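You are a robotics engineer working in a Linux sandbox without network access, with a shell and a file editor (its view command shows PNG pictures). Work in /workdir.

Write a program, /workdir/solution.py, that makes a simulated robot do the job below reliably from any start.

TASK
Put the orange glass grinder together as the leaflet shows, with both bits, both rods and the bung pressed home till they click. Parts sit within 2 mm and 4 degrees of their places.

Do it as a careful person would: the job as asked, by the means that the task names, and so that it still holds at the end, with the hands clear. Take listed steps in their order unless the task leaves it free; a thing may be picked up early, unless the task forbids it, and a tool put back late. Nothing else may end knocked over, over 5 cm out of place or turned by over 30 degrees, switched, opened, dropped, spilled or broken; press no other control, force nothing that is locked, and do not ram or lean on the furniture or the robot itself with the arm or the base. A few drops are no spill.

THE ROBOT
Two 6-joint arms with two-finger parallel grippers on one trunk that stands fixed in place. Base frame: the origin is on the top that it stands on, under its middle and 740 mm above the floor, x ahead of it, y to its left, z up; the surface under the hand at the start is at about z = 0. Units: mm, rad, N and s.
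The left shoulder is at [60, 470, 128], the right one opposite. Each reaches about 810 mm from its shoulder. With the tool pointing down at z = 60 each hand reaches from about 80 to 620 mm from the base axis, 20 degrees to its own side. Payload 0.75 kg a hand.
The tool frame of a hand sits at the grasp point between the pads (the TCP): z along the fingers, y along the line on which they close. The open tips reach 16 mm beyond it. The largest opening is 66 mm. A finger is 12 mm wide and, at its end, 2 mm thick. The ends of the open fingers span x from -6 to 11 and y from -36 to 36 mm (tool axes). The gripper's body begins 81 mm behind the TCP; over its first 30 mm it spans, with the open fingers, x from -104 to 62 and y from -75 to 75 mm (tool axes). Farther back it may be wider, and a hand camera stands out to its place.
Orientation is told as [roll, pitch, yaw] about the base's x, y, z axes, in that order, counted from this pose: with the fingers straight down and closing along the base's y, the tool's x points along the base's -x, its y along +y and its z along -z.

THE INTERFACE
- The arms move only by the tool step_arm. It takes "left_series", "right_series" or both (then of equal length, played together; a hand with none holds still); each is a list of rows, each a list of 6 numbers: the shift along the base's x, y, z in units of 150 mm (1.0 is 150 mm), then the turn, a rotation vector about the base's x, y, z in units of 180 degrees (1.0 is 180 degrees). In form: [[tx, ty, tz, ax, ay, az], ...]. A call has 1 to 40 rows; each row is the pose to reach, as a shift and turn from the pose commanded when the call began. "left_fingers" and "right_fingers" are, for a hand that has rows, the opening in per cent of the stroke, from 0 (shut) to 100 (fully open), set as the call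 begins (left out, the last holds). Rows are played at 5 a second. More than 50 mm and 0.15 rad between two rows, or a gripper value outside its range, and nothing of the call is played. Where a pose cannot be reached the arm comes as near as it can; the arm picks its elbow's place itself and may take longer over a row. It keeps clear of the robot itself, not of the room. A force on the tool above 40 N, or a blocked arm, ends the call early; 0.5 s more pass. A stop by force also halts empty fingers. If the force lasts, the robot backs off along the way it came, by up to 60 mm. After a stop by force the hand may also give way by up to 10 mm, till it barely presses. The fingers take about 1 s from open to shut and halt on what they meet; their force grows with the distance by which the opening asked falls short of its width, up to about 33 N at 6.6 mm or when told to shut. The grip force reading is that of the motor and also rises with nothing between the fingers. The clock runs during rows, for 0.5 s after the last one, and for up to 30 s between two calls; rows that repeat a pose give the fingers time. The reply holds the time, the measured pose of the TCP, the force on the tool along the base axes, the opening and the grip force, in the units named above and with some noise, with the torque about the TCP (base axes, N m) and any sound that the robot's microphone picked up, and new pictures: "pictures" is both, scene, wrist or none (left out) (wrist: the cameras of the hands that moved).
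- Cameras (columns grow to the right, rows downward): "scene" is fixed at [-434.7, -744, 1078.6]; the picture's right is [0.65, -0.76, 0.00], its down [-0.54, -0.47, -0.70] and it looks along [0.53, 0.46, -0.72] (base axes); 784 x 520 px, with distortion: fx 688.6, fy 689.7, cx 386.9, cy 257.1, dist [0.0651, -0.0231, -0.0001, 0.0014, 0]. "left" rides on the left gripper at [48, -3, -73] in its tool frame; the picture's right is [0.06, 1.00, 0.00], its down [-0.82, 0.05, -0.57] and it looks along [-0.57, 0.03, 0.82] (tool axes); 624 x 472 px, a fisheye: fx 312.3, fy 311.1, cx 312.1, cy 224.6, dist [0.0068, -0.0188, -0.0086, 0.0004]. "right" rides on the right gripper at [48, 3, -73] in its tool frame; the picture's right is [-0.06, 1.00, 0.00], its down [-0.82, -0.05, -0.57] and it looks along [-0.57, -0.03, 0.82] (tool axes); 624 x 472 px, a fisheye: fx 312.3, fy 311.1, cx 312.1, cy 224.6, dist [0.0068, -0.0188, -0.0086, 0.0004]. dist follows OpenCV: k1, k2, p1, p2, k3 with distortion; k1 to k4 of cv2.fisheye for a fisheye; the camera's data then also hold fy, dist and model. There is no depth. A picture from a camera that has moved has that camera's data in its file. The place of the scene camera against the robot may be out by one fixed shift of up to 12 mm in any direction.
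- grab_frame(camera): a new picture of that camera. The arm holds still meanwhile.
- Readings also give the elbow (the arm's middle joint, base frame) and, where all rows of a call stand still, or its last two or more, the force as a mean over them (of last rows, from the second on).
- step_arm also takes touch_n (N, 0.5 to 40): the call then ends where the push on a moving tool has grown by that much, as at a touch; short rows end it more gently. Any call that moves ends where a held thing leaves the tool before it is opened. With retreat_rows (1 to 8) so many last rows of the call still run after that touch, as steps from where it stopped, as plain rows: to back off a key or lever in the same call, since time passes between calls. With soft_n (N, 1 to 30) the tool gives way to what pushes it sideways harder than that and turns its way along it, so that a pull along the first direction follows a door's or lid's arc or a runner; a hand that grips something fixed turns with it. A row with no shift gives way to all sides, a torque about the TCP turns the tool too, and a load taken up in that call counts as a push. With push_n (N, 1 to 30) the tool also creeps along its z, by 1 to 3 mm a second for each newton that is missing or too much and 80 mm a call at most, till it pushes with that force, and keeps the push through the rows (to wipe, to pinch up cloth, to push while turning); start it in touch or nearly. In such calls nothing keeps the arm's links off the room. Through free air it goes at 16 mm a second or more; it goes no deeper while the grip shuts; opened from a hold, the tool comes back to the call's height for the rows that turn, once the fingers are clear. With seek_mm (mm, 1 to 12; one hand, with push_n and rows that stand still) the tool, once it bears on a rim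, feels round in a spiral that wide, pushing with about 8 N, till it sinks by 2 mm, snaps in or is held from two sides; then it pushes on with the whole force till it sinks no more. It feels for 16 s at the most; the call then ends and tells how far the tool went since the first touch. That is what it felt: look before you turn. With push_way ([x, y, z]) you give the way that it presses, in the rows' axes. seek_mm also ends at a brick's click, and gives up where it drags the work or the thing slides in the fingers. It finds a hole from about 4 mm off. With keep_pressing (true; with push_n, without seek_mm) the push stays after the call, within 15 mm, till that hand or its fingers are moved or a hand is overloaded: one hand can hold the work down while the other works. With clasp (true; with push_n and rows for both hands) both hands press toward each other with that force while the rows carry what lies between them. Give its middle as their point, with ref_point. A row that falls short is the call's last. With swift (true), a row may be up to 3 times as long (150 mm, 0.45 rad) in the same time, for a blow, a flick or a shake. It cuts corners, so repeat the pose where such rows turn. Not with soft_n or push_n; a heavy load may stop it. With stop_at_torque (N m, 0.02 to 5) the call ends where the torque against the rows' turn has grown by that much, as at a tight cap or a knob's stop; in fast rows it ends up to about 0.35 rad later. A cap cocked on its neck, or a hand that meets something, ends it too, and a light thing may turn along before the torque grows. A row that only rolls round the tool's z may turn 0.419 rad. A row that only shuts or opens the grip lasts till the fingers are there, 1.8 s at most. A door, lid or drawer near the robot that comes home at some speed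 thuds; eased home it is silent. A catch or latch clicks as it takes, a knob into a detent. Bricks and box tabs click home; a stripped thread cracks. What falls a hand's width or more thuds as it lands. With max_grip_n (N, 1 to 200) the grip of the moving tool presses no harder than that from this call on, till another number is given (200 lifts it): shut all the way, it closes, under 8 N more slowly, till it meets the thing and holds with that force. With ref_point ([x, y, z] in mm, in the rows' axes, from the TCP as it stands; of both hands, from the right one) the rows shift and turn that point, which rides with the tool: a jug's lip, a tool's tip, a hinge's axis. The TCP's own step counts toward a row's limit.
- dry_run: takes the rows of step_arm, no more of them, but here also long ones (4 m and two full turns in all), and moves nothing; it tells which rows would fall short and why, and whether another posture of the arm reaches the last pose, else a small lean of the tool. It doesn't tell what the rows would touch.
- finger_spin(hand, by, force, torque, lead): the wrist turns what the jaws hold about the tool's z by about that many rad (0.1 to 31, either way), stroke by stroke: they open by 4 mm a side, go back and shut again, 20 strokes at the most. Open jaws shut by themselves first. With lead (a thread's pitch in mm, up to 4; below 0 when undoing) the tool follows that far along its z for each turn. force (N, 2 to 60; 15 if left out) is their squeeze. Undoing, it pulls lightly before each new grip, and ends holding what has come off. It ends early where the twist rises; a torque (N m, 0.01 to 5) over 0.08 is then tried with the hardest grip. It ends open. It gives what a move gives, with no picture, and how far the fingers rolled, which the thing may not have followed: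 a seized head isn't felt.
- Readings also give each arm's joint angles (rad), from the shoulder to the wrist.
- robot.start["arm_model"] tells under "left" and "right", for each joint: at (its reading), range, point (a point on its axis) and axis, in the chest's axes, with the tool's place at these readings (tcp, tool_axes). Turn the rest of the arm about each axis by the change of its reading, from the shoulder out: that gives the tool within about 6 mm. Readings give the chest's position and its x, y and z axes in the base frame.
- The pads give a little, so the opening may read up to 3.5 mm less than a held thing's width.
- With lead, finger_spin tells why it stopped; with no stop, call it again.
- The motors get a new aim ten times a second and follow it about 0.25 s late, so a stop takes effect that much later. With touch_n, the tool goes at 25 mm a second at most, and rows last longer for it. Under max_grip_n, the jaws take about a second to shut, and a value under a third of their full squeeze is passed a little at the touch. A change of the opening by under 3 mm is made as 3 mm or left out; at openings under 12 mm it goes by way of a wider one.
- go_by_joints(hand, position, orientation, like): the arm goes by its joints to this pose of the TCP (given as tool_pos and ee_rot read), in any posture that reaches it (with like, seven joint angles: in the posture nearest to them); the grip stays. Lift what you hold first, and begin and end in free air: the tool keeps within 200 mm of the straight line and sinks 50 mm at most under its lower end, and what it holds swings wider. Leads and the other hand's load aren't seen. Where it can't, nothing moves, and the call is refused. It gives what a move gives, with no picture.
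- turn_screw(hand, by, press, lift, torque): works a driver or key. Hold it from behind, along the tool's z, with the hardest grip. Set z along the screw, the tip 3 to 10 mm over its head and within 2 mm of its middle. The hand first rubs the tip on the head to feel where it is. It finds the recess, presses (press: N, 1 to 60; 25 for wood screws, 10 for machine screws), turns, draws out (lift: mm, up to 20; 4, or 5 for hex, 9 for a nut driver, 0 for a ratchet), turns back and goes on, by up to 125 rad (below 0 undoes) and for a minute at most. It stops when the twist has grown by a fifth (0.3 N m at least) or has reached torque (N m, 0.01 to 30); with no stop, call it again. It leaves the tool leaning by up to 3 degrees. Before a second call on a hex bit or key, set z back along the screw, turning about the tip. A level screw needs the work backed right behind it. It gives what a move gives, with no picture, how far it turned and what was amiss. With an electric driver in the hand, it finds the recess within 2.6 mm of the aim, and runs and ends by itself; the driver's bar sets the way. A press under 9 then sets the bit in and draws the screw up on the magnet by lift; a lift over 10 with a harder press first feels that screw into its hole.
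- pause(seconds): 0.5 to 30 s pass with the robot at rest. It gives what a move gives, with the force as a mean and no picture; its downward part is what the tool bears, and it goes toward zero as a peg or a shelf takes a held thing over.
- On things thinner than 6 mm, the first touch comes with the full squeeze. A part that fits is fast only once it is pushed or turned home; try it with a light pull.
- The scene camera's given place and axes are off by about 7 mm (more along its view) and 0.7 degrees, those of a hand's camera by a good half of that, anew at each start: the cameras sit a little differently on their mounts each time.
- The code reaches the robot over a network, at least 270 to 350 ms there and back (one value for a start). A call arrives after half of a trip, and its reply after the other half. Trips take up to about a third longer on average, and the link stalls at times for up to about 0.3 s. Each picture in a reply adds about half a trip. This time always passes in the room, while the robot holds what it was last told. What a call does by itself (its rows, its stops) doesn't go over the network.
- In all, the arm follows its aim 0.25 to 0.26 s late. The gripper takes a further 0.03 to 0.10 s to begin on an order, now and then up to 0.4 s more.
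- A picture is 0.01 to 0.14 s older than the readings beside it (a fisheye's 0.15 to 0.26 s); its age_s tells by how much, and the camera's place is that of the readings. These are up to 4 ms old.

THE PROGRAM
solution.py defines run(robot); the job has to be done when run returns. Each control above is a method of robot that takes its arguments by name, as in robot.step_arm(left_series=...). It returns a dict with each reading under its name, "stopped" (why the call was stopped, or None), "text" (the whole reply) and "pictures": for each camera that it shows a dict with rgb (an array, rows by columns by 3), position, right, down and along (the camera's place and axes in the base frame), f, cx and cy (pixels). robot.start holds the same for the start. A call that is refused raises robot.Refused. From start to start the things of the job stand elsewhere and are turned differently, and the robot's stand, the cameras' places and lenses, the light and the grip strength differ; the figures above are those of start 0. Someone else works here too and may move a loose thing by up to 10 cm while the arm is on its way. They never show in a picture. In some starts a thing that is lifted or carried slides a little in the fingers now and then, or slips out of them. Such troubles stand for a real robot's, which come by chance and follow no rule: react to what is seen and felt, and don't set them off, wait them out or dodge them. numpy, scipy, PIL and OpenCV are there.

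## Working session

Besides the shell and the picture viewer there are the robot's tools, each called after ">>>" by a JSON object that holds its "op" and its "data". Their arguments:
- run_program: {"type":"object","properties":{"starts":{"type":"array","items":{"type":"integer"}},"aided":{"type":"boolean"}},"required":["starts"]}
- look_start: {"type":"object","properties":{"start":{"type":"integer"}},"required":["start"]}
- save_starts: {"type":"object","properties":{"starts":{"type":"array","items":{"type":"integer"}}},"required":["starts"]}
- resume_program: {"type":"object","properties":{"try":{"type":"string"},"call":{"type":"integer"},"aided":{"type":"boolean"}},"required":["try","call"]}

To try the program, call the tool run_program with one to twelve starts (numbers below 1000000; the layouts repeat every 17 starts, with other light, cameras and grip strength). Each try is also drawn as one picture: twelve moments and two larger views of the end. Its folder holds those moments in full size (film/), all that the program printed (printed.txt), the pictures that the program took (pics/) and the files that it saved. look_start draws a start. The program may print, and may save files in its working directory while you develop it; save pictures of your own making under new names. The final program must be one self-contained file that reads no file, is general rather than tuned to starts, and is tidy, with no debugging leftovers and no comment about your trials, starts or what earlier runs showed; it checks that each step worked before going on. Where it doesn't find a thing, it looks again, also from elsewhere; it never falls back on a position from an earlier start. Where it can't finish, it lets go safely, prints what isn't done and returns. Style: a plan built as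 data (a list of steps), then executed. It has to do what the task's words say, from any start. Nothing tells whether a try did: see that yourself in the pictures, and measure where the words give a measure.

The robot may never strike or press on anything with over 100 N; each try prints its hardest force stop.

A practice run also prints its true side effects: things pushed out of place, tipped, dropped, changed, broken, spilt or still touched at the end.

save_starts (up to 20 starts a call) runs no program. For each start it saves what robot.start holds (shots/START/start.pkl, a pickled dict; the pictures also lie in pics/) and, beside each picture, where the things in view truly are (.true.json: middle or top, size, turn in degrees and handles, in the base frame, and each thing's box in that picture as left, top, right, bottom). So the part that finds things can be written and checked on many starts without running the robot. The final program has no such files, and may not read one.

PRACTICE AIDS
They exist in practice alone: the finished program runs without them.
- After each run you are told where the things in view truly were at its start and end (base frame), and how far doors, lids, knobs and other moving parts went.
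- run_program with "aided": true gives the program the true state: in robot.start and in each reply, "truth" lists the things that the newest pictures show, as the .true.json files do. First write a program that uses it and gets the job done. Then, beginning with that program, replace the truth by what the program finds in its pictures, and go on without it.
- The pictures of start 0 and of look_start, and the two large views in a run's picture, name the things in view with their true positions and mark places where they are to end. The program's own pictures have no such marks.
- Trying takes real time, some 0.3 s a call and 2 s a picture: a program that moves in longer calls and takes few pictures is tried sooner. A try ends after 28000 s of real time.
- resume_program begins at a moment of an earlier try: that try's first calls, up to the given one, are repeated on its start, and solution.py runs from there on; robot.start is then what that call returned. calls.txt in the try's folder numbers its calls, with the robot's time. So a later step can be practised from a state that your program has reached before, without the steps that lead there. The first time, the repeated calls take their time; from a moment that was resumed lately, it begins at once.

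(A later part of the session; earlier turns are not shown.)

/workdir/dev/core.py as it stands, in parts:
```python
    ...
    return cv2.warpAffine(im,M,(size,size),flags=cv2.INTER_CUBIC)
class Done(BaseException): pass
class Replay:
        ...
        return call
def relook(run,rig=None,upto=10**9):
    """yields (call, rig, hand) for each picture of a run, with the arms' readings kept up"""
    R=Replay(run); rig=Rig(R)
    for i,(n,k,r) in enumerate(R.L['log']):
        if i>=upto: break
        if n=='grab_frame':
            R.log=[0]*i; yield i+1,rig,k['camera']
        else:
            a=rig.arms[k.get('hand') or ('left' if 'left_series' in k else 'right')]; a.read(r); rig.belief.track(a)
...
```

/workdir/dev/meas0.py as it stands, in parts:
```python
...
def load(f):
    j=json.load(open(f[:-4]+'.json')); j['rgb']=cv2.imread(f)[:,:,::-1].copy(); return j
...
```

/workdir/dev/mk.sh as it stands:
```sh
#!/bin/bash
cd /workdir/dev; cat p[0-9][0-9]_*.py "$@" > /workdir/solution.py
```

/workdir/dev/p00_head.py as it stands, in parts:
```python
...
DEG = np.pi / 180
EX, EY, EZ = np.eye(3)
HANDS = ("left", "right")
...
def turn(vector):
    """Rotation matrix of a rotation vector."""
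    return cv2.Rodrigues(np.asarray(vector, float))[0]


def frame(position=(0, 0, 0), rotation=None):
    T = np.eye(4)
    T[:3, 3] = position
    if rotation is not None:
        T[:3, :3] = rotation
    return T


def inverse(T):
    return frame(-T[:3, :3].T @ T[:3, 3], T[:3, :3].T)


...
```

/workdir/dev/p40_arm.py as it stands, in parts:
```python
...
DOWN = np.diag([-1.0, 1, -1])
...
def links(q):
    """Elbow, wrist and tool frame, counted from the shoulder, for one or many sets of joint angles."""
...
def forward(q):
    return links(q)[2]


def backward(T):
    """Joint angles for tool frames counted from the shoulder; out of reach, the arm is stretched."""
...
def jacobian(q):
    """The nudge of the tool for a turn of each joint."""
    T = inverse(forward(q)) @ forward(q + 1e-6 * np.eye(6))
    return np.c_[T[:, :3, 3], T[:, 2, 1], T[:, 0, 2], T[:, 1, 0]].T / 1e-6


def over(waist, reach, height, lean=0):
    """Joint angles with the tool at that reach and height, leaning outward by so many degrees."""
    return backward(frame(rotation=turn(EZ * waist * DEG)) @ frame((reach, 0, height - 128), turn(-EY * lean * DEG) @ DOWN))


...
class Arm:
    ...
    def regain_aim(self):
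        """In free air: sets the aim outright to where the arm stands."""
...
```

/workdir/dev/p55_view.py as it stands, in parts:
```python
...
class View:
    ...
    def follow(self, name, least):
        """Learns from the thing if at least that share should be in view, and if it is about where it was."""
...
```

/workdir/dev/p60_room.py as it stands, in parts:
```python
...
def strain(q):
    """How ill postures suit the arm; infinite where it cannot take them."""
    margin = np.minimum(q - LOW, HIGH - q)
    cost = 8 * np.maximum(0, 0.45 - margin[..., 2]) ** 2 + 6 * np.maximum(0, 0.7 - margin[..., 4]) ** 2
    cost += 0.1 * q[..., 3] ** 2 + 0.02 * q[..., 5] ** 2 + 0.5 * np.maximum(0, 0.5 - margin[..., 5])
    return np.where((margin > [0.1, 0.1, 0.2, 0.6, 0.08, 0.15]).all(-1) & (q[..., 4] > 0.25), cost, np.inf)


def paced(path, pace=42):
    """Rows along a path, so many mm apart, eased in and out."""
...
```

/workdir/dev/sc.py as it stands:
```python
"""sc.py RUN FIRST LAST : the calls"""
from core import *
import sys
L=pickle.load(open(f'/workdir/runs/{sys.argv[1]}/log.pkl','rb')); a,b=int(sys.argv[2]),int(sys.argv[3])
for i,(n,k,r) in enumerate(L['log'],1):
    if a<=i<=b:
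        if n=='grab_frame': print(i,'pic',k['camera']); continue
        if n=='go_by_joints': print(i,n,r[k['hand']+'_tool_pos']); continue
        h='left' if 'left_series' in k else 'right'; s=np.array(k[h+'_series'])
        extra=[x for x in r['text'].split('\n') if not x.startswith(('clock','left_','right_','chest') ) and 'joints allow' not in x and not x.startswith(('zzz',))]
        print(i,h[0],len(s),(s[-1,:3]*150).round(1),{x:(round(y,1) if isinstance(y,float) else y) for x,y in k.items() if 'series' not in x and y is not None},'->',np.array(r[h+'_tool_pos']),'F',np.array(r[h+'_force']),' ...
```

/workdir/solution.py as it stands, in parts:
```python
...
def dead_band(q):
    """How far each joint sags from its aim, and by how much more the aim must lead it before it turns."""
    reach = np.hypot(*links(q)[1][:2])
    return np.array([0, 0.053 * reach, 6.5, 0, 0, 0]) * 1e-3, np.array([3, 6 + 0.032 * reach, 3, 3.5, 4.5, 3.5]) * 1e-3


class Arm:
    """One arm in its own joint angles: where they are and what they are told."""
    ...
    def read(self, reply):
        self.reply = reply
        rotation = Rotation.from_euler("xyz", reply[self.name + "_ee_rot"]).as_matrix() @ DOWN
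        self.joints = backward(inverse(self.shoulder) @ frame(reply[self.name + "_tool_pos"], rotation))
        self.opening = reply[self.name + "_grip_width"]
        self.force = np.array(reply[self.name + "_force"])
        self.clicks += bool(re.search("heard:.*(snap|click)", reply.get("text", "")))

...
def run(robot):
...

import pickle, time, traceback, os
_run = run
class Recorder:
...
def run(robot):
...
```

View /workdir/tmp/a.png

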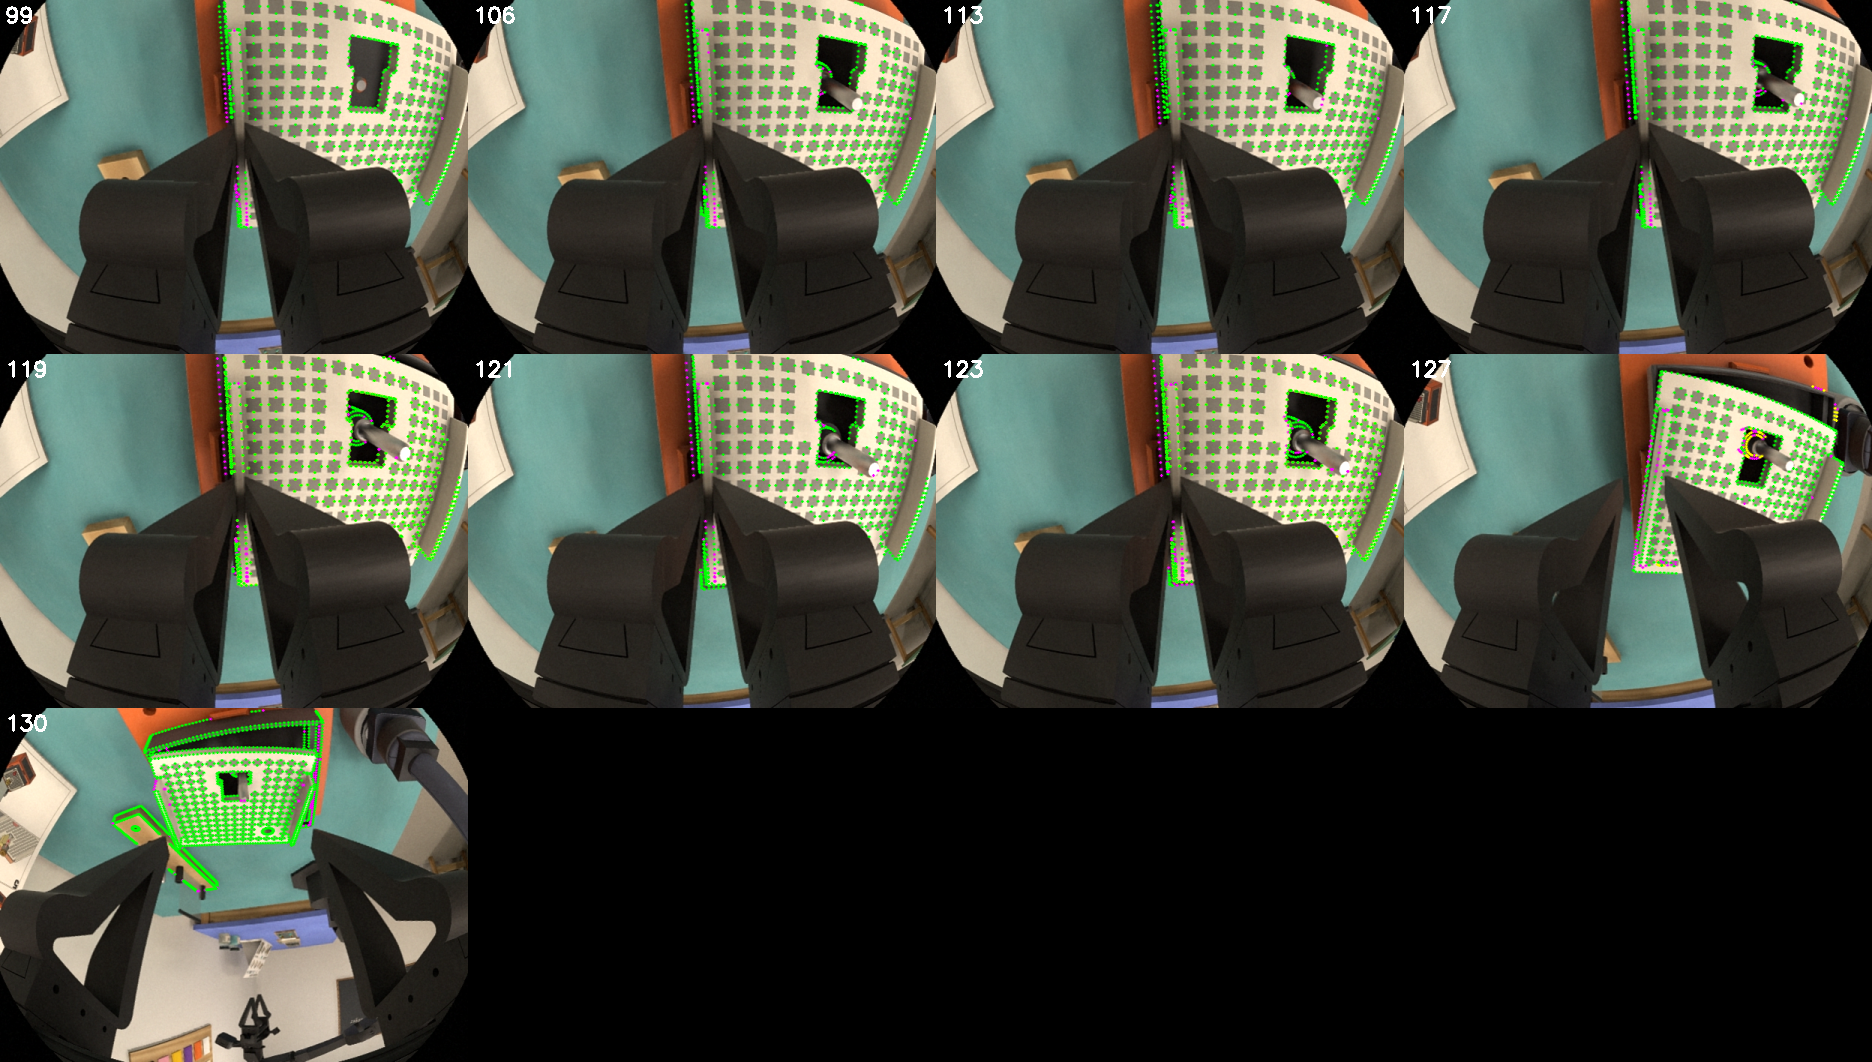

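```bash
cd /workdir/dev; export OMP_NUM_THREADS=1; cat js.py; cat > jl.py <<'E'
"""jl.py RUN FIRST LAST : joint aims and moves, from a replay with the run's own program"""
import sys,pickle,numpy as np,cv2
src=open(f'/workdir/runs/{sys.argv[1]}/solution.py').read().split('\nimport pickle, time')[0]
exec(src)
np.set_printoptions(precision=1,suppress=True,linewidth=220)
c=open('core.py').read(); exec(c[c.index('class Done'):c.index('def relook')])
a,b=int(sys.argv[2]),int(sys.argv[3])
R=Replay(sys.argv[1],b)
_send=Arm.send
def send(s,aims,opening=None,**o):
    q0,a0=s.joints,s.aim
    r=_send(s,aims,opening,**o)
    if len(R.log)>=a:
        sag,play=dead_band(s.joints); aim=np.array(aims)[-1]
        f=lambda v:' '.join('%6.1f'%x for x in v)
        sys.stdout.write(f"{len(R.log)} d_aim {f((aim-a0)*1e3)} | dq {f((s.joints-q0)*1e3)} | lead {f((aim-s.joints+sag)*1e3)} | {'push' if 'push_n' in o else ''}\n")
        if len(R.log)==b: sys.stdout.write(f'q {s.joints*57.3} play {play*1e3} bias {s.bias*1e3}\n')
    return r
Arm.send=send
print=lambda *a:None
try: run(R)
except Done: pass
E
python jl.py 017_start3 94 118
```

```text
"""js.py RUN FIRST LAST : joint-space view of the calls"""
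from core import *
import sys
R=Replay(sys.argv[1]); a,b=int(sys.argv[2]),int(sys.argv[3])
arms={h:Arm(R,h) for h in HANDS}
cmd={h:forward(arms[h].joints) for h in HANDS}
np.set_printoptions(precision=1,suppress=True,linewidth=220,formatter={'float':lambda v:f'{v:6.1f}'})
def tau(arm,r):
    T=forward(arm.joints); J=jacobian(arm.joints)
    F=T[:3,:3].T@np.array(r[arm.name+'_force']); M=T[:3,:3].T@np.array(r[arm.name+'_moment'])
    return -(J[:3].T@F/1000+J[3:].T@M)
for i,(n,k,r) in enumerate(R.L['log'],1):
    if n=='grab_frame': continue
    h='left' if 'left_series' in k else 'right'; s=np.array(k[h+'_series']); arm=arms[h]
    q0=arm.joints; c0=backward(cmd[h])
    cmd[h]=frame(cmd[h][:3,3]+s[-1,:3]*150,turn(s[-1,3:]*np.pi)@cmd[h][:3,:3]); c=backward(cmd[h])
    arm.read(r)
    if a<=i<=b: print(f'{i:3d}',h[0],f'{len(s):2d} dq',np.clip((arm.joints-q0)*1e3,-999,999),'lag',(c-arm.joints)*1e3,'tau',tau(arm,r)*[1,1,1,10,10,10],'S' if r['stopped'] else '')
94 d_aim  -68.0   37.6  -68.8   10.7   20.0  -68.1 | dq  -66.2   35.0  -65.8   14.4   24.4  -69.6 | lead   -1.6   20.5   -4.3    0.2   -8.3    2.3 | 
96 d_aim    8.2    0.0   73.5   -9.8  -65.0   10.9 | dq    2.5    1.6   57.4   -1.2  -66.4    5.2 | lead    4.1   19.0   11.8   -8.3   -7.0    7.9 | 
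97 d_aim    0.8    0.0    0.0    0.0    8.0    3.4 | dq    1.6    1.1    9.2   -3.9   -1.8   10.5 | lead    3.4   17.9    2.6   -4.5    2.8    0.8 | 
98 d_aim    1.0    0.0    0.0    0.0    2.6   -3.9 | dq    2.6    0.3    0.5   -2.7    1.6   -3.4 | lead    1.7   17.6    2.1   -1.8    3.8    0.3 | 
100 d_aim    0.0    0.0   95.6    0.0 -104.3    0.0 | dq    0.3    3.4   92.1    0.6  -98.3    1.2 | lead    1.4   14.2    5.7   -2.4   -2.2   -0.9 | 
101 d_aim    0.0    0.0    0.0    0.0   11.1   -2.7 | dq    1.1    0.6    4.2   -3.7    6.6   -2.7 | lead    0.3   13.6    1.5    1.3    2.3   -0.8 | 
102 d_aim   -5.2  -43.5   -7.5    3.3    0.0    0.0 | dq   -4.1   -5.1   -4.2    7.9    5.9   -4.8 | lead   -0.8  -24.8   -1.8   -3.3   -3.6    3.9 | 
103 d_aim    0.4    0.0    0.0    0.0   -7.9    3.3 | dq    0.3   -2.0    0.9   -0.7   -4.2    6.4 | lead   -0.7  -22.9   -2.8   -2.6   -7.4    0.8 | 
104 d_aim    0.4    0.0    0.0    0.0   -5.2   -1.5 | dq   -0.3   -1.0   -0.3   -0.8   -4.0   -0.2 | lead    0.1  -21.9   -2.5   -1.8   -8.6   -0.5 | 
105 d_aim    1.0    0.0    0.0    0.0   -1.7   -0.9 | dq    0.3   -0.5   -1.9    0.5    0.4    0.2 | lead    0.8  -21.4   -0.6   -2.2  -10.7   -1.7 | 
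107 d_aim    1.2    0.0    0.0    0.0   -2.5    0.8 | dq    0.3   -1.7   -0.4   -0.8  -12.4   -0.5 | lead    1.7  -19.7   -0.2   -1.4   -0.7   -0.4 | 
108 d_aim    1.3    0.0    0.0    0.0    7.9    1.6 | dq    0.9   -0.4   -0.0   -1.1    5.3    1.9 | lead    2.0  -19.3   -0.2   -0.3    1.9   -0.8 | 
109 d_aim    0.9    0.0    0.0    0.0    3.7    0.5 | dq    1.8   -0.7   -0.8    0.0    1.5   -0.2 | lead    1.1  -18.6    0.6   -0.3    4.1   -0.1 | 
110 d_aim   -0.5    0.0    0.0    0.0    3.3    0.6 | dq   -0.1   -0.5   -0.2    0.0    0.7   -0.1 | lead    0.6  -18.1    0.8   -0.3    6.7    0.6 | 
111 d_aim   -0.5    0.0    0.0    0.0    2.9    0.7 | dq   -0.4   -1.5    0.5    0.4    8.2   -0.5 | lead    0.5  -16.6    0.2   -0.7    1.4    1.9 | 
112 d_aim   -0.4    0.0    0.0    0.0   -4.0    0.9 | dq    0.8   -0.7    0.2   -0.7    3.4    0.8 | lead   -0.7  -15.9    0.0   -0.1   -6.0    2.0 | 
114 d_aim   -8.3   66.2  -33.0   14.8   24.5  -10.9 | dq   -3.4   28.2  -21.1    8.6   13.3   -4.0 | lead   -5.6   22.4  -11.9    6.2    5.2   -5.0 | 
115 d_aim   -0.3    0.0    0.0    0.0   -7.8    0.5 | dq   -2.4    4.1   -7.4    5.5    1.5   -2.7 | lead   -3.4   18.4   -4.4    0.7   -4.1   -1.7 | 
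116 d_aim   -0.2    0.0    0.0    0.0   -2.8    0.7 | dq   -0.5    3.5   -7.1    0.4    1.6   -0.6 | lead   -3.0   14.9    2.7    0.2   -8.5   -0.4 | 
118 d_aim    0.0    0.0    0.0    0.0    0.0    0.0 | dq   -1.1    1.5   15.7    2.7  -28.9   -3.3 | lead   -1.9   13.4  -13.0   -2.5   20.4    2.8 | push
q [ 69.5  33.5 -28.4  -0.   85.5 -13.4] play [ 3.  22.4  3.   3.5  4.5  3.5] bias [-0.6 -0.5 -4.5 -1.5 -0.6  0. ]
```

```bash
cd /workdir/dev; export OMP_NUM_THREADS=1; python sc.py 017_start3 124 127 | cut -c1-200; cat x_id.py; cat id5.py | head -60
```

```text
124 r 8 [0. 0. 0.] {'push_n': 1, 'push_way': [0, 0, -1]} -> [239.7   2.5 114.5] F [-5.9  9.6  8. ] w 2.6 31.7 
125 r 6 [0. 0. 0.] {'right_fingers': 27.6} -> [246.3  -1.5 114.3] F [-2.9  7.   9.5] w 19.4 2.5 
126 r 8 [-1.7 -4.3 57.4] {} -> [253.1  -9.9 145.5] F [-1.2 -2.5 -7.2] w 18.6 0.0 
127 pic right
import pickle
def run(robot):
    log=[]
    arm=Arm(robot,'left'); rng=np.random.default_rng(int(abs(robot.start['right_tool_pos'][0])*10))
    def err(goal):
        T=forward(arm.joints); return np.r_[goal[:3,3]-T[:3,3],Rotation.from_matrix(goal[:3,:3]@T[:3,:3].T).as_rotvec()]
    def Jw():
        R=forward(arm.joints)[:3,:3]; J=jacobian(arm.joints); return np.vstack([R@J[:3],R@J[3:]])
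    W=np.array([1/.15,1/.15,0,140,140,140])
    arm.follow(paced(np.array([arm.joints,over(5,400,250)])))
    for trial in range(14):
        reach,z,lean,w=rng.uniform(280,550),rng.uniform(100,160),rng.choice([0,0,15,30]),rng.uniform(0,20)
        arm.play=PLAY.copy()
        arm.follow(paced(np.array([arm.joints,over(w,reach,z+60,lean)])))
        arm.play=PLAY.copy()
        arm.follow(np.array([over(w,reach,z+k,lean) for k in (52,44,36,28,20,12,6,2,0)]))
        log.append(('land',(reach,z,lean),err(forward(over(w,reach,z,lean)))))
        for v in rng.permutation(list('ABCD')):
            goal=frame((*rng.uniform(-1.5,1.5,2),0))@forward(arm.joints); es=[]
            for it in range(6):
                e=err(goal); J=Jw(); dq=np.zeros(6); rows=None
                if v=='A': f=[0,3,4,5]; dq[f]=np.linalg.lstsq(W[:,None]*J[:,f],W*e,rcond=None)[0]
                if v in 'BD': f=[0,4]; dq[f]=np.linalg.lstsq(J[:2,f],e[:2],rcond=None)[0]
                if v=='C': dq=np.linalg.solve(J,e*[1,1,0,0,0,0])
                aim=arm.aim+dq
                if v=='B':
                    away=np.array([6,0,0,0,10,0])*1e-3*(np.abs(dq)*MM_PER_RAD>0.15)
                    arm.send([aim+away,aim+away,aim,aim])
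                else: arm.send([aim,aim])
                es.append(err(goal))
            log.append((v,(reach,z,lean),np.array(es)))
    pickle.dump(log,open('id.pkl','wb'))
from core import *
import sys
np.set_printoptions(linewidth=220,formatter={'float':lambda v:f'{v:4.1f}'})
log=sum([pickle.load(open(f'/workdir/runs/{r}/id.pkl','rb')) for r in sys.argv[2:]],[])
for e in log:
    if e[0] in sys.argv[1]: print(e[0],np.round(e[1]).astype(int),'x',e[2][:,0],'y',e[2][:,1],'z',e[2][:,2],'p',e[2][:,4]*1e3)
```

```bash
cd /workdir/dev; export OMP_NUM_THREADS=1; cat > id6.py <<'E'
"""aim - joints against torque, where the aim is known outright"""
from core import *
import sys
def tau(arm,r):
    T=forward(arm.joints); J=jacobian(arm.joints)
    F=T[:3,:3].T@np.array(r[arm.name+'_force']); M=T[:3,:3].T@np.array(r[arm.name+'_moment'])
    return -(J[:3].T@F/1000+J[3:].T@M)
out={}
for run_ in sys.argv[1:]:
    R=Replay(run_); arms={h:Arm(R,h) for h in HANDS}; cmd={h:None for h in HANDS}; rows={h:[] for h in HANDS}
    for i,(n,k,r) in enumerate(R.L['log'],1):
        if n=='grab_frame': continue
        if n=='go_by_joints':
            h=k['hand']; cmd[h]=inverse(arms[h].shoulder)@frame(k['position'],Rotation.from_euler('xyz',k['orientation']).as_matrix()@DOWN); arms[h].read(r); continue
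        h='left' if 'left_series' in k else 'right'; s=np.array(k[h+'_series']); arm=arms[h]; q0=arm.joints; arm.read(r)
        if r['stopped'] or 'push_n' in k or 'out of reach' in r['text']: cmd[h]=None
        if cmd[h] is None: continue
        c0=backward(cmd[h]); cmd[h]=frame(cmd[h][:3,3]+s[-1,:3]*150,turn(s[-1,3:]*np.pi)@cmd[h][:3,:3]); c=backward(cmd[h])
        rows[h].append(np.r_[i,len(s),arm.joints,c-arm.joints,tau(arm,r),arm.joints-q0,c-c0,r[h+'_finger_force']])
    for h in HANDS:
        D=np.array(rows[h]); out[run_,h]=D
        if len(D)<15: continue
        q,lag,t=D[:,2:8],D[:,8:14],D[:,14:20]; reach=np.hypot(*links(q)[1][:,:2].T)
        line=[]
        for j in range(6):
            A=np.c_[t[:,j],np.ones(len(D))] if j!=1 else np.c_[t[:,j],reach/400]
            c=np.linalg.lstsq(A,lag[:,j]*1e3,rcond=None)[0]; line.append('%6.1f %5.1f sd%4.1f/%4.1f'%(*c,np.std(lag[:,j]*1e3-A@c),np.std(lag[:,j]*1e3)))
        print(run_[-6:],h[0],len(D),' |'.join(line))
pickle.dump(out,open('id6.pkl','wb'))
E
python id6.py 017_start{1,2,3,4,6} 016_start0
```

```text
start1 l 131    2.8  -0.2 sd 3.0/ 3.2 |   1.2 -16.8 sd14.5/16.1 |   1.8  -2.2 sd 8.3/ 9.4 |   2.3  -0.3 sd 3.4/ 3.5 |  -0.1  -2.7 sd 6.1/ 6.1 |   0.0   0.1 sd 4.6/ 4.6
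start1 r 202    2.6   0.0 sd 2.8/ 2.9 |   4.1 -11.4 sd11.4/12.4 |   2.0  -4.0 sd 5.0/ 6.5 |   1.2   1.1 sd 3.6/ 3.6 |   0.4  -1.6 sd 4.9/ 5.0 |  31.9  -0.0 sd 4.2/ 4.4
start2 l 40    2.3  -0.7 sd 2.7/ 2.8 |   5.7 -15.3 sd13.2/15.5 |   1.5  -3.6 sd 3.5/ 4.7 |   0.3  -1.1 sd 3.0/ 3.0 |  -0.2  -2.8 sd 4.6/ 4.6 |  -1.1  -1.0 sd 4.2/ 4.2
start2 r 148    2.4  -1.0 sd 2.7/ 2.8 |   6.0 -11.0 sd 7.6/ 9.2 |   2.1  -3.5 sd 4.5/ 5.4 |   0.9   1.4 sd 5.2/ 5.2 |   0.2  -1.9 sd 5.0/ 5.0 |  34.2  -0.0 sd 5.6/ 5.8
start3 l 78    4.4   0.0 sd 3.0/ 3.4 |   4.3 -12.4 sd11.0/10.7 |   2.3  -2.4 sd 4.9/ 6.8 |  -4.6  -0.7 sd 3.4/ 3.6 |   0.6  -2.0 sd 3.6/ 3.7 |  24.7   0.6 sd 3.0/ 3.0
start3 r 132    5.9  -0.1 sd 3.5/ 3.9 |   4.8 -14.5 sd13.0/14.5 |   2.3  -3.7 sd 4.1/ 7.0 |  -3.5  -0.2 sd 3.1/ 3.1 |   0.1  -2.1 sd 4.6/ 4.6 |  18.7   0.1 sd 4.7/ 4.7
start4 l 40    4.0  -0.6 sd 2.4/ 2.7 |   2.7 -15.8 sd12.1/14.0 |   1.2  -2.0 sd 6.2/ 6.8 |   2.1   0.2 sd 2.4/ 2.4 |   0.7  -2.9 sd 5.2/ 5.3 | -17.3   0.6 sd 3.8/ 3.8
start4 r 23    3.5  -1.3 sd 3.5/ 3.6 |   4.7 -13.7 sd11.1/11.7 |   2.5  -3.4 sd 3.5/ 5.8 |  -2.7  -0.2 sd 2.7/ 2.7 |  -0.4  -2.6 sd 4.4/ 4.5 |  51.2  -0.5 sd 4.0/ 4.3
start6 l 112    0.3  -0.3 sd 2.1/ 2.1 |   6.0 -14.2 sd13.4/15.9 |   1.8  -5.9 sd 5.4/ 6.4 |  -3.6   0.5 sd 3.7/ 3.8 |   0.6  -1.2 sd 4.3/ 4.4 |  24.2   0.2 sd 3.8/ 3.9
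start6 r 211    3.3   0.1 sd 2.6/ 2.8 |   3.0 -11.8 sd14.4/15.4 |   1.3  -4.6 sd 6.7/ 7.4 |  -1.8   0.6 sd 2.7/ 2.7 |   0.2  -2.0 sd 5.9/ 5.9 |  41.7  -0.1 sd 4.0/ 4.3
start0 l 76    0.9  -1.2 sd 3.0/ 3.0 |   5.0 -19.8 sd15.7/17.7 |   1.8  -1.0 sd 8.5/ 9.4 |  -6.1   0.7 sd 5.5/ 5.7 |   0.4  -4.8 sd 7.1/ 7.2 |  11.4  -1.6 sd 4.8/ 4.9
start0 r 126    3.6  -0.4 sd 2.9/ 3.1 |   6.6 -12.7 sd10.7/12.8 |   0.9  -5.0 sd 8.7/ 8.8 |  -1.1   0.2 sd 2.7/ 2.7 |   1.0  -1.3 sd 5.9/ 6.1 |  40.7  -0.4 sd 4.6/ 4.8
```

```bash
cd /workdir/dev; cat > x_id2.py <<'E'
import pickle
def run(robot):
    log=[]
    rng=np.random.default_rng(int(abs(robot.start['right_tool_pos'][0])*10))
    arms=[Arm(robot,h) for h in HANDS]
    for arm in arms: arm.regain_aim(); arm.follow(paced(np.array([arm.joints,over(0,230,320)])))
    for arm in arms:
        def err(goal):
            T=forward(arm.joints); return np.r_[goal[:3,3]-T[:3,3],Rotation.from_matrix(goal[:3,:3]@T[:3,:3].T).as_rotvec()]
        def Jw():
            R=forward(arm.joints)[:3,:3]; J=jacobian(arm.joints); return np.vstack([R@J[:3],R@J[3:]])
        def down(goal,a,b,n): return backward(np.array([frame((0,0,h))@goal for h in np.linspace(a,b,n+1)[1:]]))
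        def relax(keep):
            sag,play=dead_band(arm.joints); neutral=arm.joints-sag+arm.bias
            return neutral+keep*(arm.aim-neutral)
        def wound():
            sag,play=dead_band(arm.joints); rate=np.linalg.solve(Jw(),[0,0,-1,0,0,0])
            return arm.joints-sag+arm.bias+play*np.clip(rate/0.0004,-1,1)
        for trial in range(3):
            reach,lean,w,side=rng.uniform(400,540),rng.choice([0,10,20]),-arm.side*rng.uniform(10,30),rng.uniform(0,6.28)
            goal=frame(rotation=turn(EZ*w*DEG))@frame((reach,0,230-128),turn(np.array([np.cos(side),np.sin(side),0])*lean*DEG)@turn(EZ*rng.uniform(-2,2))@DOWN)
            if not np.isfinite(strain(backward(frame((0,0,40))@goal))): goal=forward(over(w,reach,230,10))
            for v in rng.permutation(list('ABCD')):
                arm.regain_aim()
                arm.follow(paced(np.array([arm.joints,backward(frame((*rng.uniform(-2,2,2),45))@goal)])))
                arm.follow(down(goal,45,20,4)); arm.follow(down(goal,20,0,4))
                es=[err(goal)]; f=[0,4]
                if v in 'AB':
                    for it in range(6):
                        e=err(goal)
                        if np.hypot(*e[:2])<0.4: break
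                        dq=np.zeros(6); dq[f]=np.linalg.solve(Jw()[:2,f],e[:2])
                        aim=arm.aim+np.clip(0.8*dq,-.008,.008)
                        if v=='B' and it==0: aim[1:3]=relax(0.4)[1:3]
                        arm.send([aim,aim]); es.append(err(goal))
                    aim=arm.aim if v=='A' else wound()
                    arm.send([aim]*2,push_n=5,push_way=[0,0,-1],soft_n=2); es.append(err(goal))
                if v=='C':
                    for it in range(8):
                        e=err(goal); arm.follow(down(goal,-e[2],-e[2]-2.5,1)); es.append(err(goal))
                if v=='D':
                    for it in range(8):
                        e=err(goal); dq=np.linalg.solve(Jw(),[0,0,-2.5,0,0,0]); dq[f]+=0.7*np.linalg.solve(Jw()[:2,f],e[:2])
                        arm.send([arm.aim+dq]*2); es.append(err(goal))
                log.append((v,arm.name,(reach,lean),np.array(es)))
        arm.regain_aim(); arm.follow(paced(np.array([arm.joints,over(0,230,320)])))
    pickle.dump(log,open('id.pkl','wb'))
E
./mk.sh x_id2.py
```

```text
(no output)
```

>>> {"op": "run_program", "data": {"starts": [1,2,3,6], "aided": true}}

```text
start 1: the program ran to its end; ended at 414 s after 246 calls; force stops 0; side effects: none; picture: runs/018_start1/film.png
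truly, at the start (base frame, mm): grinder motor base middle [244.0, -48.0, 63.0], turned -155.0 degrees; grinder water pan middle [117.0, 228.0, 13.0], turned -27.0 degrees; grinder work grid middle [111.0, -276.0, 12.0], turned 76.0 degrees; wick sponge middle [277.0, -201.0, 23.0], turned 143.0 degrees; splash shield middle [352.0, 343.0, 69.0], turned -71.0 degrees; large grinding bit middle [274.0, -390.0, 11.0], turned -95.0 degrees; small grinding bit middle [387.0, -225.0, 15.0], turned -29.0 degrees; filler bung middle [397.0, -46.0, 10.0], turned 143.0 degrees; shield rod middle [391.0, 229.0, 42.0], turned -71.0 degrees; shield rod middle [407.0, 182.0, 42.0], turned -71.0 degrees; draining stand middle [378.0, 267.0, 16.0], turned -71.0 degrees; grinder leaflet middle [569.0, -228.0, 133.0], turned -78.0 degrees
truly, at the end (base frame, mm): grinder motor base middle [244.0, -48.0, 63.0], turned -155.0 degrees; grinder water pan middle [117.0, 228.0, 13.0], turned -27.0 degrees; grinder work grid middle [111.0, -276.0, 12.0], turned 76.0 degrees; wick sponge middle [277.0, -201.0, 23.0], turned 143.0 degrees; splash shield middle [352.0, 343.0, 69.0], turned -71.0 degrees; large grinding bit middle [274.0, -390.0, 11.0], turned -95.0 degrees; small grinding bit middle [387.0, -225.0, 15.0], turned -29.0 degrees; filler bung middle [397.0, -46.0, 10.0], turned 143.0 degrees; shield rod middle [391.0, 229.0, 42.0], turned -71.0 degrees; shield rod middle [407.0, 182.0, 42.0], turned -71.0 degrees; draining stand middle [378.0, 267.0, 16.0], turned -71.0 degrees; grinder leaflet middle [569.0, -228.0, 133.0], turned -78.0 degrees

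start 2: the program ran to its end; ended at 405 s after 246 calls; force stops 0; side effects: none; picture: runs/018_start2/film.png
truly, at the start (base frame, mm): grinder motor base middle [194.0, -37.0, 63.0], turned -91.0 degrees; grinder water pan middle [144.0, 277.0, 13.0], turned -91.0 degrees; grinder work grid middle [139.0, -283.0, 12.0], turned -20.0 degrees; wick sponge middle [283.0, -161.0, 23.0], turned -172.0 degrees; splash shield middle [343.0, 319.0, 69.0], turned -84.0 degrees; large grinding bit middle [381.0, -130.0, 11.0], turned -25.0 degrees; small grinding bit middle [313.0, -421.0, 15.0], turned 36.0 degrees; filler bung middle [99.0, 83.0, 10.0], turned 7.0 degrees; shield rod middle [356.0, 200.0, 42.0], turned -84.0 degrees; shield rod middle [361.0, 150.0, 42.0], turned -84.0 degrees; draining stand middle [352.0, 240.0, 16.0], turned -84.0 degrees; grinder leaflet middle [550.0, -119.0, 133.0], turned -93.0 degrees
truly, at the end (base frame, mm): grinder motor base middle [194.0, -37.0, 63.0], turned -91.0 degrees; grinder water pan middle [144.0, 277.0, 13.0], turned -91.0 degrees; grinder work grid middle [139.0, -283.0, 12.0], turned -20.0 degrees; wick sponge middle [283.0, -161.0, 23.0], turned -172.0 degrees; splash shield middle [343.0, 319.0, 69.0], turned -84.0 degrees; large grinding bit middle [381.0, -130.0, 11.0], turned -25.0 degrees; small grinding bit middle [313.0, -421.0, 15.0], turned 36.0 degrees; filler bung middle [99.0, 83.0, 10.0], turned 7.0 degrees; shield rod middle [356.0, 200.0, 42.0], turned -84.0 degrees; shield rod middle [361.0, 150.0, 42.0], turned -84.0 degrees; draining stand middle [352.0, 240.0, 16.0], turned -84.0 degrees

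start 3: the program ran to its end; ended at 412 s after 238 calls; force stops 0; side effects: none; picture: runs/018_start3/film.png
truly, at the start (base frame, mm): grinder motor base middle [171.0, -6.0, 63.0], turned 173.0 degrees; grinder water pan middle [208.0, 193.0, 13.0], turned 90.0 degrees; grinder work grid middle [258.0, -251.0, 12.0], turned -114.0 degrees; wick sponge middle [63.0, -240.0, 23.0], turned -165.0 degrees; splash shield middle [390.0, 317.0, 69.0], turned -91.0 degrees; large grinding bit middle [206.0, -418.0, 11.0], turned 91.0 degrees; small grinding bit middle [135.0, -176.0, 15.0], turned 34.0 degrees; filler bung middle [436.0, 185.0, 11.0], turned 87.0 degrees; shield rod middle [389.0, 197.0, 42.0], turned -91.0 degrees; shield rod middle [389.0, 147.0, 42.0], turned -91.0 degrees; grinder leaflet middle [519.0, -232.0, 133.0], turned -91.0 degrees; draining stand middle [389.0, 237.0, 16.0], turned -91.0 degrees
truly, at the end (base frame, mm): grinder motor base middle [171.0, -6.0, 63.0], turned 173.0 degrees; grinder water pan middle [208.0, 193.0, 13.0], turned 90.0 degrees; grinder work grid middle [258.0, -251.0, 12.0], turned -114.0 degrees; wick sponge middle [63.0, -240.0, 23.0], turned -165.0 degrees; splash shield middle [390.0, 317.0, 69.0], turned -91.0 degrees; large grinding bit middle [206.0, -418.0, 11.0], turned 91.0 degrees; small grinding bit middle [135.0, -176.0, 15.0], turned 34.0 degrees; filler bung middle [436.0, 185.0, 11.0], turned 87.0 degrees; shield rod middle [389.0, 197.0, 42.0], turned -91.0 degrees; shield rod middle [389.0, 147.0, 42.0], turned -91.0 degrees; draining stand middle [389.0, 237.0, 16.0], turned -91.0 degrees; grinder leaflet middle [549.0, -242.0, 133.0], turned -84.0 degrees

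start 6: the program ran to its end; ended at 405 s after 242 calls; force stops 0; side effects: none; picture: runs/018_start6/film.png
truly, at the start (base frame, mm): grinder motor base middle [252.0, -98.0, 63.0], turned -6.0 degrees; grinder water pan middle [157.0, 198.0, 13.0], turned -95.0 degrees; grinder work grid middle [323.0, -408.0, 12.0], turned -128.0 degrees; wick sponge middle [382.0, -87.0, 23.0], turned -9.0 degrees; splash shield middle [319.0, 344.0, 69.0], turned -88.0 degrees; large grinding bit middle [151.0, -267.0, 11.0], turned 116.0 degrees; small grinding bit middle [395.0, -205.0, 15.0], turned -44.0 degrees; filler bung middle [401.0, -34.0, 10.0], turned 37.0 degrees; shield rod middle [324.0, 224.0, 42.0], turned -88.0 degrees; shield rod middle [326.0, 174.0, 42.0], turned -88.0 degrees; grinder leaflet middle [565.0, -228.0, 133.0], turned -101.0 degrees; draining stand middle [322.0, 264.0, 16.0], turned -88.0 degrees
truly, at the end (base frame, mm): grinder motor base middle [252.0, -98.0, 63.0], turned -6.0 degrees; grinder water pan middle [157.0, 198.0, 13.0], turned -95.0 degrees; grinder work grid middle [323.0, -408.0, 12.0], turned -128.0 degrees; wick sponge middle [382.0, -87.0, 23.0], turned -9.0 degrees; splash shield middle [319.0, 344.0, 69.0], turned -88.0 degrees; large grinding bit middle [151.0, -267.0, 11.0], turned 116.0 degrees; small grinding bit middle [395.0, -205.0, 15.0], turned -44.0 degrees; filler bung middle [401.0, -34.0, 10.0], turned 37.0 degrees; shield rod middle [324.0, 224.0, 42.0], turned -88.0 degrees; shield rod middle [326.0, 174.0, 42.0], turned -88.0 degrees; draining stand middle [322.0, 264.0, 16.0], turned -88.0 degrees; grinder leaflet middle [565.0, -228.0, 133.0], turned -101.0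 degrees
```

```bash
cd /workdir/dev; cat > id7.py <<'E'
from core import *
import sys
np.set_printoptions(linewidth=220,formatter={'float':lambda v:f'{v:4.1f}'})
log=[(r,*e) for r in sys.argv[1:] for e in pickle.load(open(f'/workdir/runs/{r}/id.pkl','rb'))]
for v in 'ABCD':
    L=[e for e in log if e[1]==v]
    if not L: continue
    lat=lambda e:np.hypot(e[...,0],e[...,1])
    print(v,'landing lat',np.percentile([lat(e[4][0]) for e in L],[50,90,100]),'z',np.percentile([e[4][0,2] for e in L],[0,10,50,90,100]))
    if v in 'AB':
        print('  nudges',[len(e[4])-2 for e in L]); print('  nudged',np.sort([lat(e[4][-2]) for e in L])); print('  z creep',np.sort([e[4][-2,2]-e[4][0,2] for e in L]))
        print('  pushed',np.sort([lat(e[4][-1]) for e in L])); print('  travel',np.sort([e[4][-1,2]-e[4][-2,2] for e in L]))
    else:
        A=np.array([lat(e[4]) for e in L]); print('  rms by step',np.sqrt((A**2).mean(0))); print('  max',A.max(0)); print('  z',np.array([e[4][:,2] for e in L]).mean(0))
E
python id7.py 018_start{1,2,3,6}
```

```text
A landing lat [ 0.9  1.8  2.7] z [-3.8 -2.6 -1.1 -0.3  1.3]
  nudges [3, 4, 2, 5, 6, 2, 6, 0, 5, 6, 1, 3, 2, 2, 0, 0, 6, 6, 6, 6, 3, 6, 3, 1]
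  nudged [ 0.1  0.2  0.2  0.3  0.3  0.3  0.3  0.3  0.3  0.3  0.3  0.4  0.4  0.4  0.4  0.4  0.4  0.4  0.5  0.5  0.6  0.7  0.8  0.9]
  z creep [-4.7 -3.9 -2.6 -2.4 -1.6 -1.5 -1.5 -1.1 -1.0 -0.9 -0.8 -0.7 -0.6 -0.4 -0.3 -0.1 -0.1 -0.1 -0.0  0.0  0.0  0.0  0.4  0.7]
  pushed [ 0.2  0.2  0.3  0.3  0.3  0.4  0.4  0.4  0.4  0.4  0.5  0.5  0.5  0.5  0.7  0.7  0.8  0.9  0.9  1.0  1.3  1.5  1.6  1.6]
  travel [ 2.0  2.2  2.7  2.8  3.1  3.3  3.6  3.7  4.1  4.1  4.5  4.5  4.6  4.7  4.9  4.9  5.0  5.0  5.1  5.1  5.5  5.7  6.1  6.2]
B landing lat [ 0.9  1.4  1.9] z [-2.7 -1.9 -1.1 -0.0  1.1]
  nudges [6, 6, 6, 6, 2, 0, 6, 3, 3, 3, 6, 6, 3, 6, 5, 3, 0, 6, 0, 4, 5, 0, 2, 6]
  nudged [ 0.0  0.0  0.2  0.2  0.2  0.2  0.3  0.3  0.3  0.3  0.3  0.4  0.4  0.4  0.4  0.4  0.4  0.4  0.4  0.5  0.6  0.6  0.6  1.4]
  z creep [-5.6 -3.3 -1.2 -0.9 -0.5 -0.4 -0.4 -0.1  0.0  0.0  0.0  0.0  0.0  0.3  0.3  0.5  0.6  0.7  0.8  1.0  1.0  1.0  1.2  1.8]
  pushed [ 0.3  0.3  0.3  0.4  0.4  0.4  0.4  0.4  0.5  0.5  0.5  0.6  0.6  0.6  0.6  0.6  0.6  0.6  0.7  0.9  1.0  1.1  1.6  2.1]
  travel [ 2.4  2.4  4.1  4.3  4.4  4.5  4.7  4.9  5.0  5.0  5.1  5.2  5.3  5.3  5.3  5.3  5.4  5.5  5.5  5.6  5.7  5.8  5.8  6.5]
C landing lat [ 1.1  2.4  5.6] z [-4.7 -3.0 -1.6  0.0  1.7]
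  rms by step [ 1.8  1.4  1.0  0.8  1.0  1.1  0.9  0.9  0.8]
  max [ 5.6  3.4  1.9  1.5  1.8  2.3  1.8  2.0  1.5]
  z [-1.5 -0.3  1.8  3.1  5.5  7.2  9.5 12.1 13.8]
D landing lat [ 1.1  1.9  2.9] z [-4.3 -3.2 -1.6 -0.2  1.1]
  rms by step [ 1.3  1.1  0.8  0.7  0.6  0.6  0.6  0.6  0.7]
  max [ 2.9  2.6  1.4  1.1  1.2  1.1  1.0  1.0  1.5]
  z [-1.7  0.5  2.6  5.1  7.2  9.8 12.0 14.4 16.7]
```

```bash
cd /workdir/dev; export OMP_NUM_THREADS=1; python jl.py 017_start3 284 292; python - <<'E'
from core import *
L=pickle.load(open('/workdir/runs/017_start3/log.pkl','rb'))
for i in (286,288,289): print(i,L['log'][i-1][2]['text'][:900].replace('\n',' | '))
print([ (L['log'][i][2]['clock']-L['log'][i-1][2]['clock']).__round__(1) for i in range(1,len(L['log'])) if L['log'][i][0]=='go_by_joints'])
log=[(r,*e) for r in ['018_start%d'%k for k in (1,2,3,6)] for e in pickle.load(open(f'/workdir/runs/{r}/id.pkl','rb'))]
print(np.array([np.diff(e[4][:,2]) for e in log if e[1]=='D']).round(1))
E
```

```text
284 d_aim    0.0 -206.7 -166.3   36.6  365.5  -68.1 | dq    4.4 -123.6 -181.2   22.6  324.3  -49.6 | lead    9.2   61.4   74.4    1.8  -79.9   21.2 | 
286 d_aim  826.1  877.6 -1274.3  152.0  225.1 -1997.3 | dq  780.7  965.6 -1350.2  218.2  290.5 -2019.0 | lead   54.5  -10.3  150.3  -64.3 -145.3   42.9 | 
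288 d_aim   20.5 -135.9   62.4  -35.9  -38.0   16.1 | dq   18.2  -89.7   38.2  -25.7  -32.2    5.8 | lead   56.8  -57.7  174.5  -74.5 -151.1   53.2 | 
290 d_aim   32.6  -49.2   55.1  -44.5  -35.6   17.6 | dq   27.3  -26.0   42.0  -37.8  -24.0   14.3 | lead    4.7  -22.2   10.9   -5.9   -8.6    2.7 | 
286 clock: 731.5 | left_tool_pos: [285.7, 471.3, 325.8] | left_ee_rot: [0.004, -0.019, 0.009] | left_force: [-0.1, -0.4, 0.6] | left_mean force: [0.37, -0.05, 0.07] | left_moment: [-0.01, 0.02, -0.03] | left_grip_width: 36.6 | left_finger_force: 0.1 | left_joint angles: [-0.002, -0.398, 0.0, 1.637, -0.003, 1.887, 0.005] | left_elbow: [-0.9, 470.0, 428.0] | right_tool_pos: [186.2, 0.4, 164.6] | right_ee_rot: [0.047, -0.033, 1.407] | right_force: [-3.0, -12.4, -4.1] | right_mean force: [-4.41, -14.72, -5.29] | right_moment: [0.15, -0.16, -0.04] | right_grip_width: 17.3 | right_finger_force: 32.4 | right_joint angles: [1.288, 0.44, 0.0, 1.162, 0.051, 1.511, -0.124] | right_elbow: [111.2, -294.9, 374.1] | right joints allow a turn about the tool's z of: [3.142, -2.793] | chest position: [-0.0, 0.0, 127.9] | chest axes: [[1.0, 0.0, 0.0], [0.0, 1.0, 0.0], [0.0, 0.0, 1.0]]
288 clock: 734.8 | left_tool_pos: [285.7, 471.3, 325.8] | left_ee_rot: [0.004, -0.019, 0.009] | left_force: [0.1, -0.2, 0.6] | left_mean force: [-0.01, 0.21, 0.07] | left_moment: [0.03, -0.04, -0.05] | left_grip_width: 36.6 | left_finger_force: 0.0 | left_joint angles: [-0.002, -0.398, 0.0, 1.637, -0.003, 1.887, 0.005] | left_elbow: [-0.9, 470.0, 428.0] | right_tool_pos: [181.0, -4.5, 196.3] | right_ee_rot: [0.012, -0.113, 1.421] | right_force: [5.1, 16.0, 4.5] | right_mean force: [4.82, 16.31, 4.72] | right_moment: [-0.21, 0.1, 0.04] | right_grip_width: 17.3 | right_finger_force: 32.0 | right_joint angles: [1.307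, 0.351, 0.0, 1.203, 0.024, 1.478, -0.117] | right_elbow: [101.0, -317.1, 389.1] | right joints allow a turn about the tool's z of: [3.142, -2.793] | chest position: [-0.0, 0.0, 127.9] | chest axes: [[1.0, 0.0, 0.0], [0.0, 1.0, 0.0], [0.0, 0.0, 1.0]]
289 clock: 736.1 | left_tool_pos: [285.7, 471.3, 325.8] | left_ee_rot: [0.004, -0.019, 0.009] | left_force: [0.0, 0.0, -0.4] | left_moment: [-0.01, -0.02, 0.01] | left_grip_width: 36.6 | left_finger_force: 0.0 | left_joint angles: [-0.002, -0.398, 0.0, 1.637, -0.003, 1.887, 0.005] | left_elbow: [-0.9, 470.0, 428.0] | right_tool_pos: [180.9, -4.4, 196.3] | right_ee_rot: [0.011, -0.115, 1.421] | right_force: [-0.4, 0.1, -1.8] | right_moment: [0.11, -0.1, -0.02] | right_grip_width: 17.3 | right_finger_force: 31.6 | right_joint angles: [1.307, 0.349, 0.0, 1.204, 0.024, 1.477, -0.117] | right_elbow: [101.0, -317.1, 389.1] | chest position: [-0.0, 0.0, 127.9] | chest axes: [[1.0, 0.0, 0.0], [0.0, 1.0, 0.0], [0.0, 0.0, 1.0]]Traceback (most recent call last):
  File "<stdin>", line 4, in <module>
KeyError: 'clock'
```

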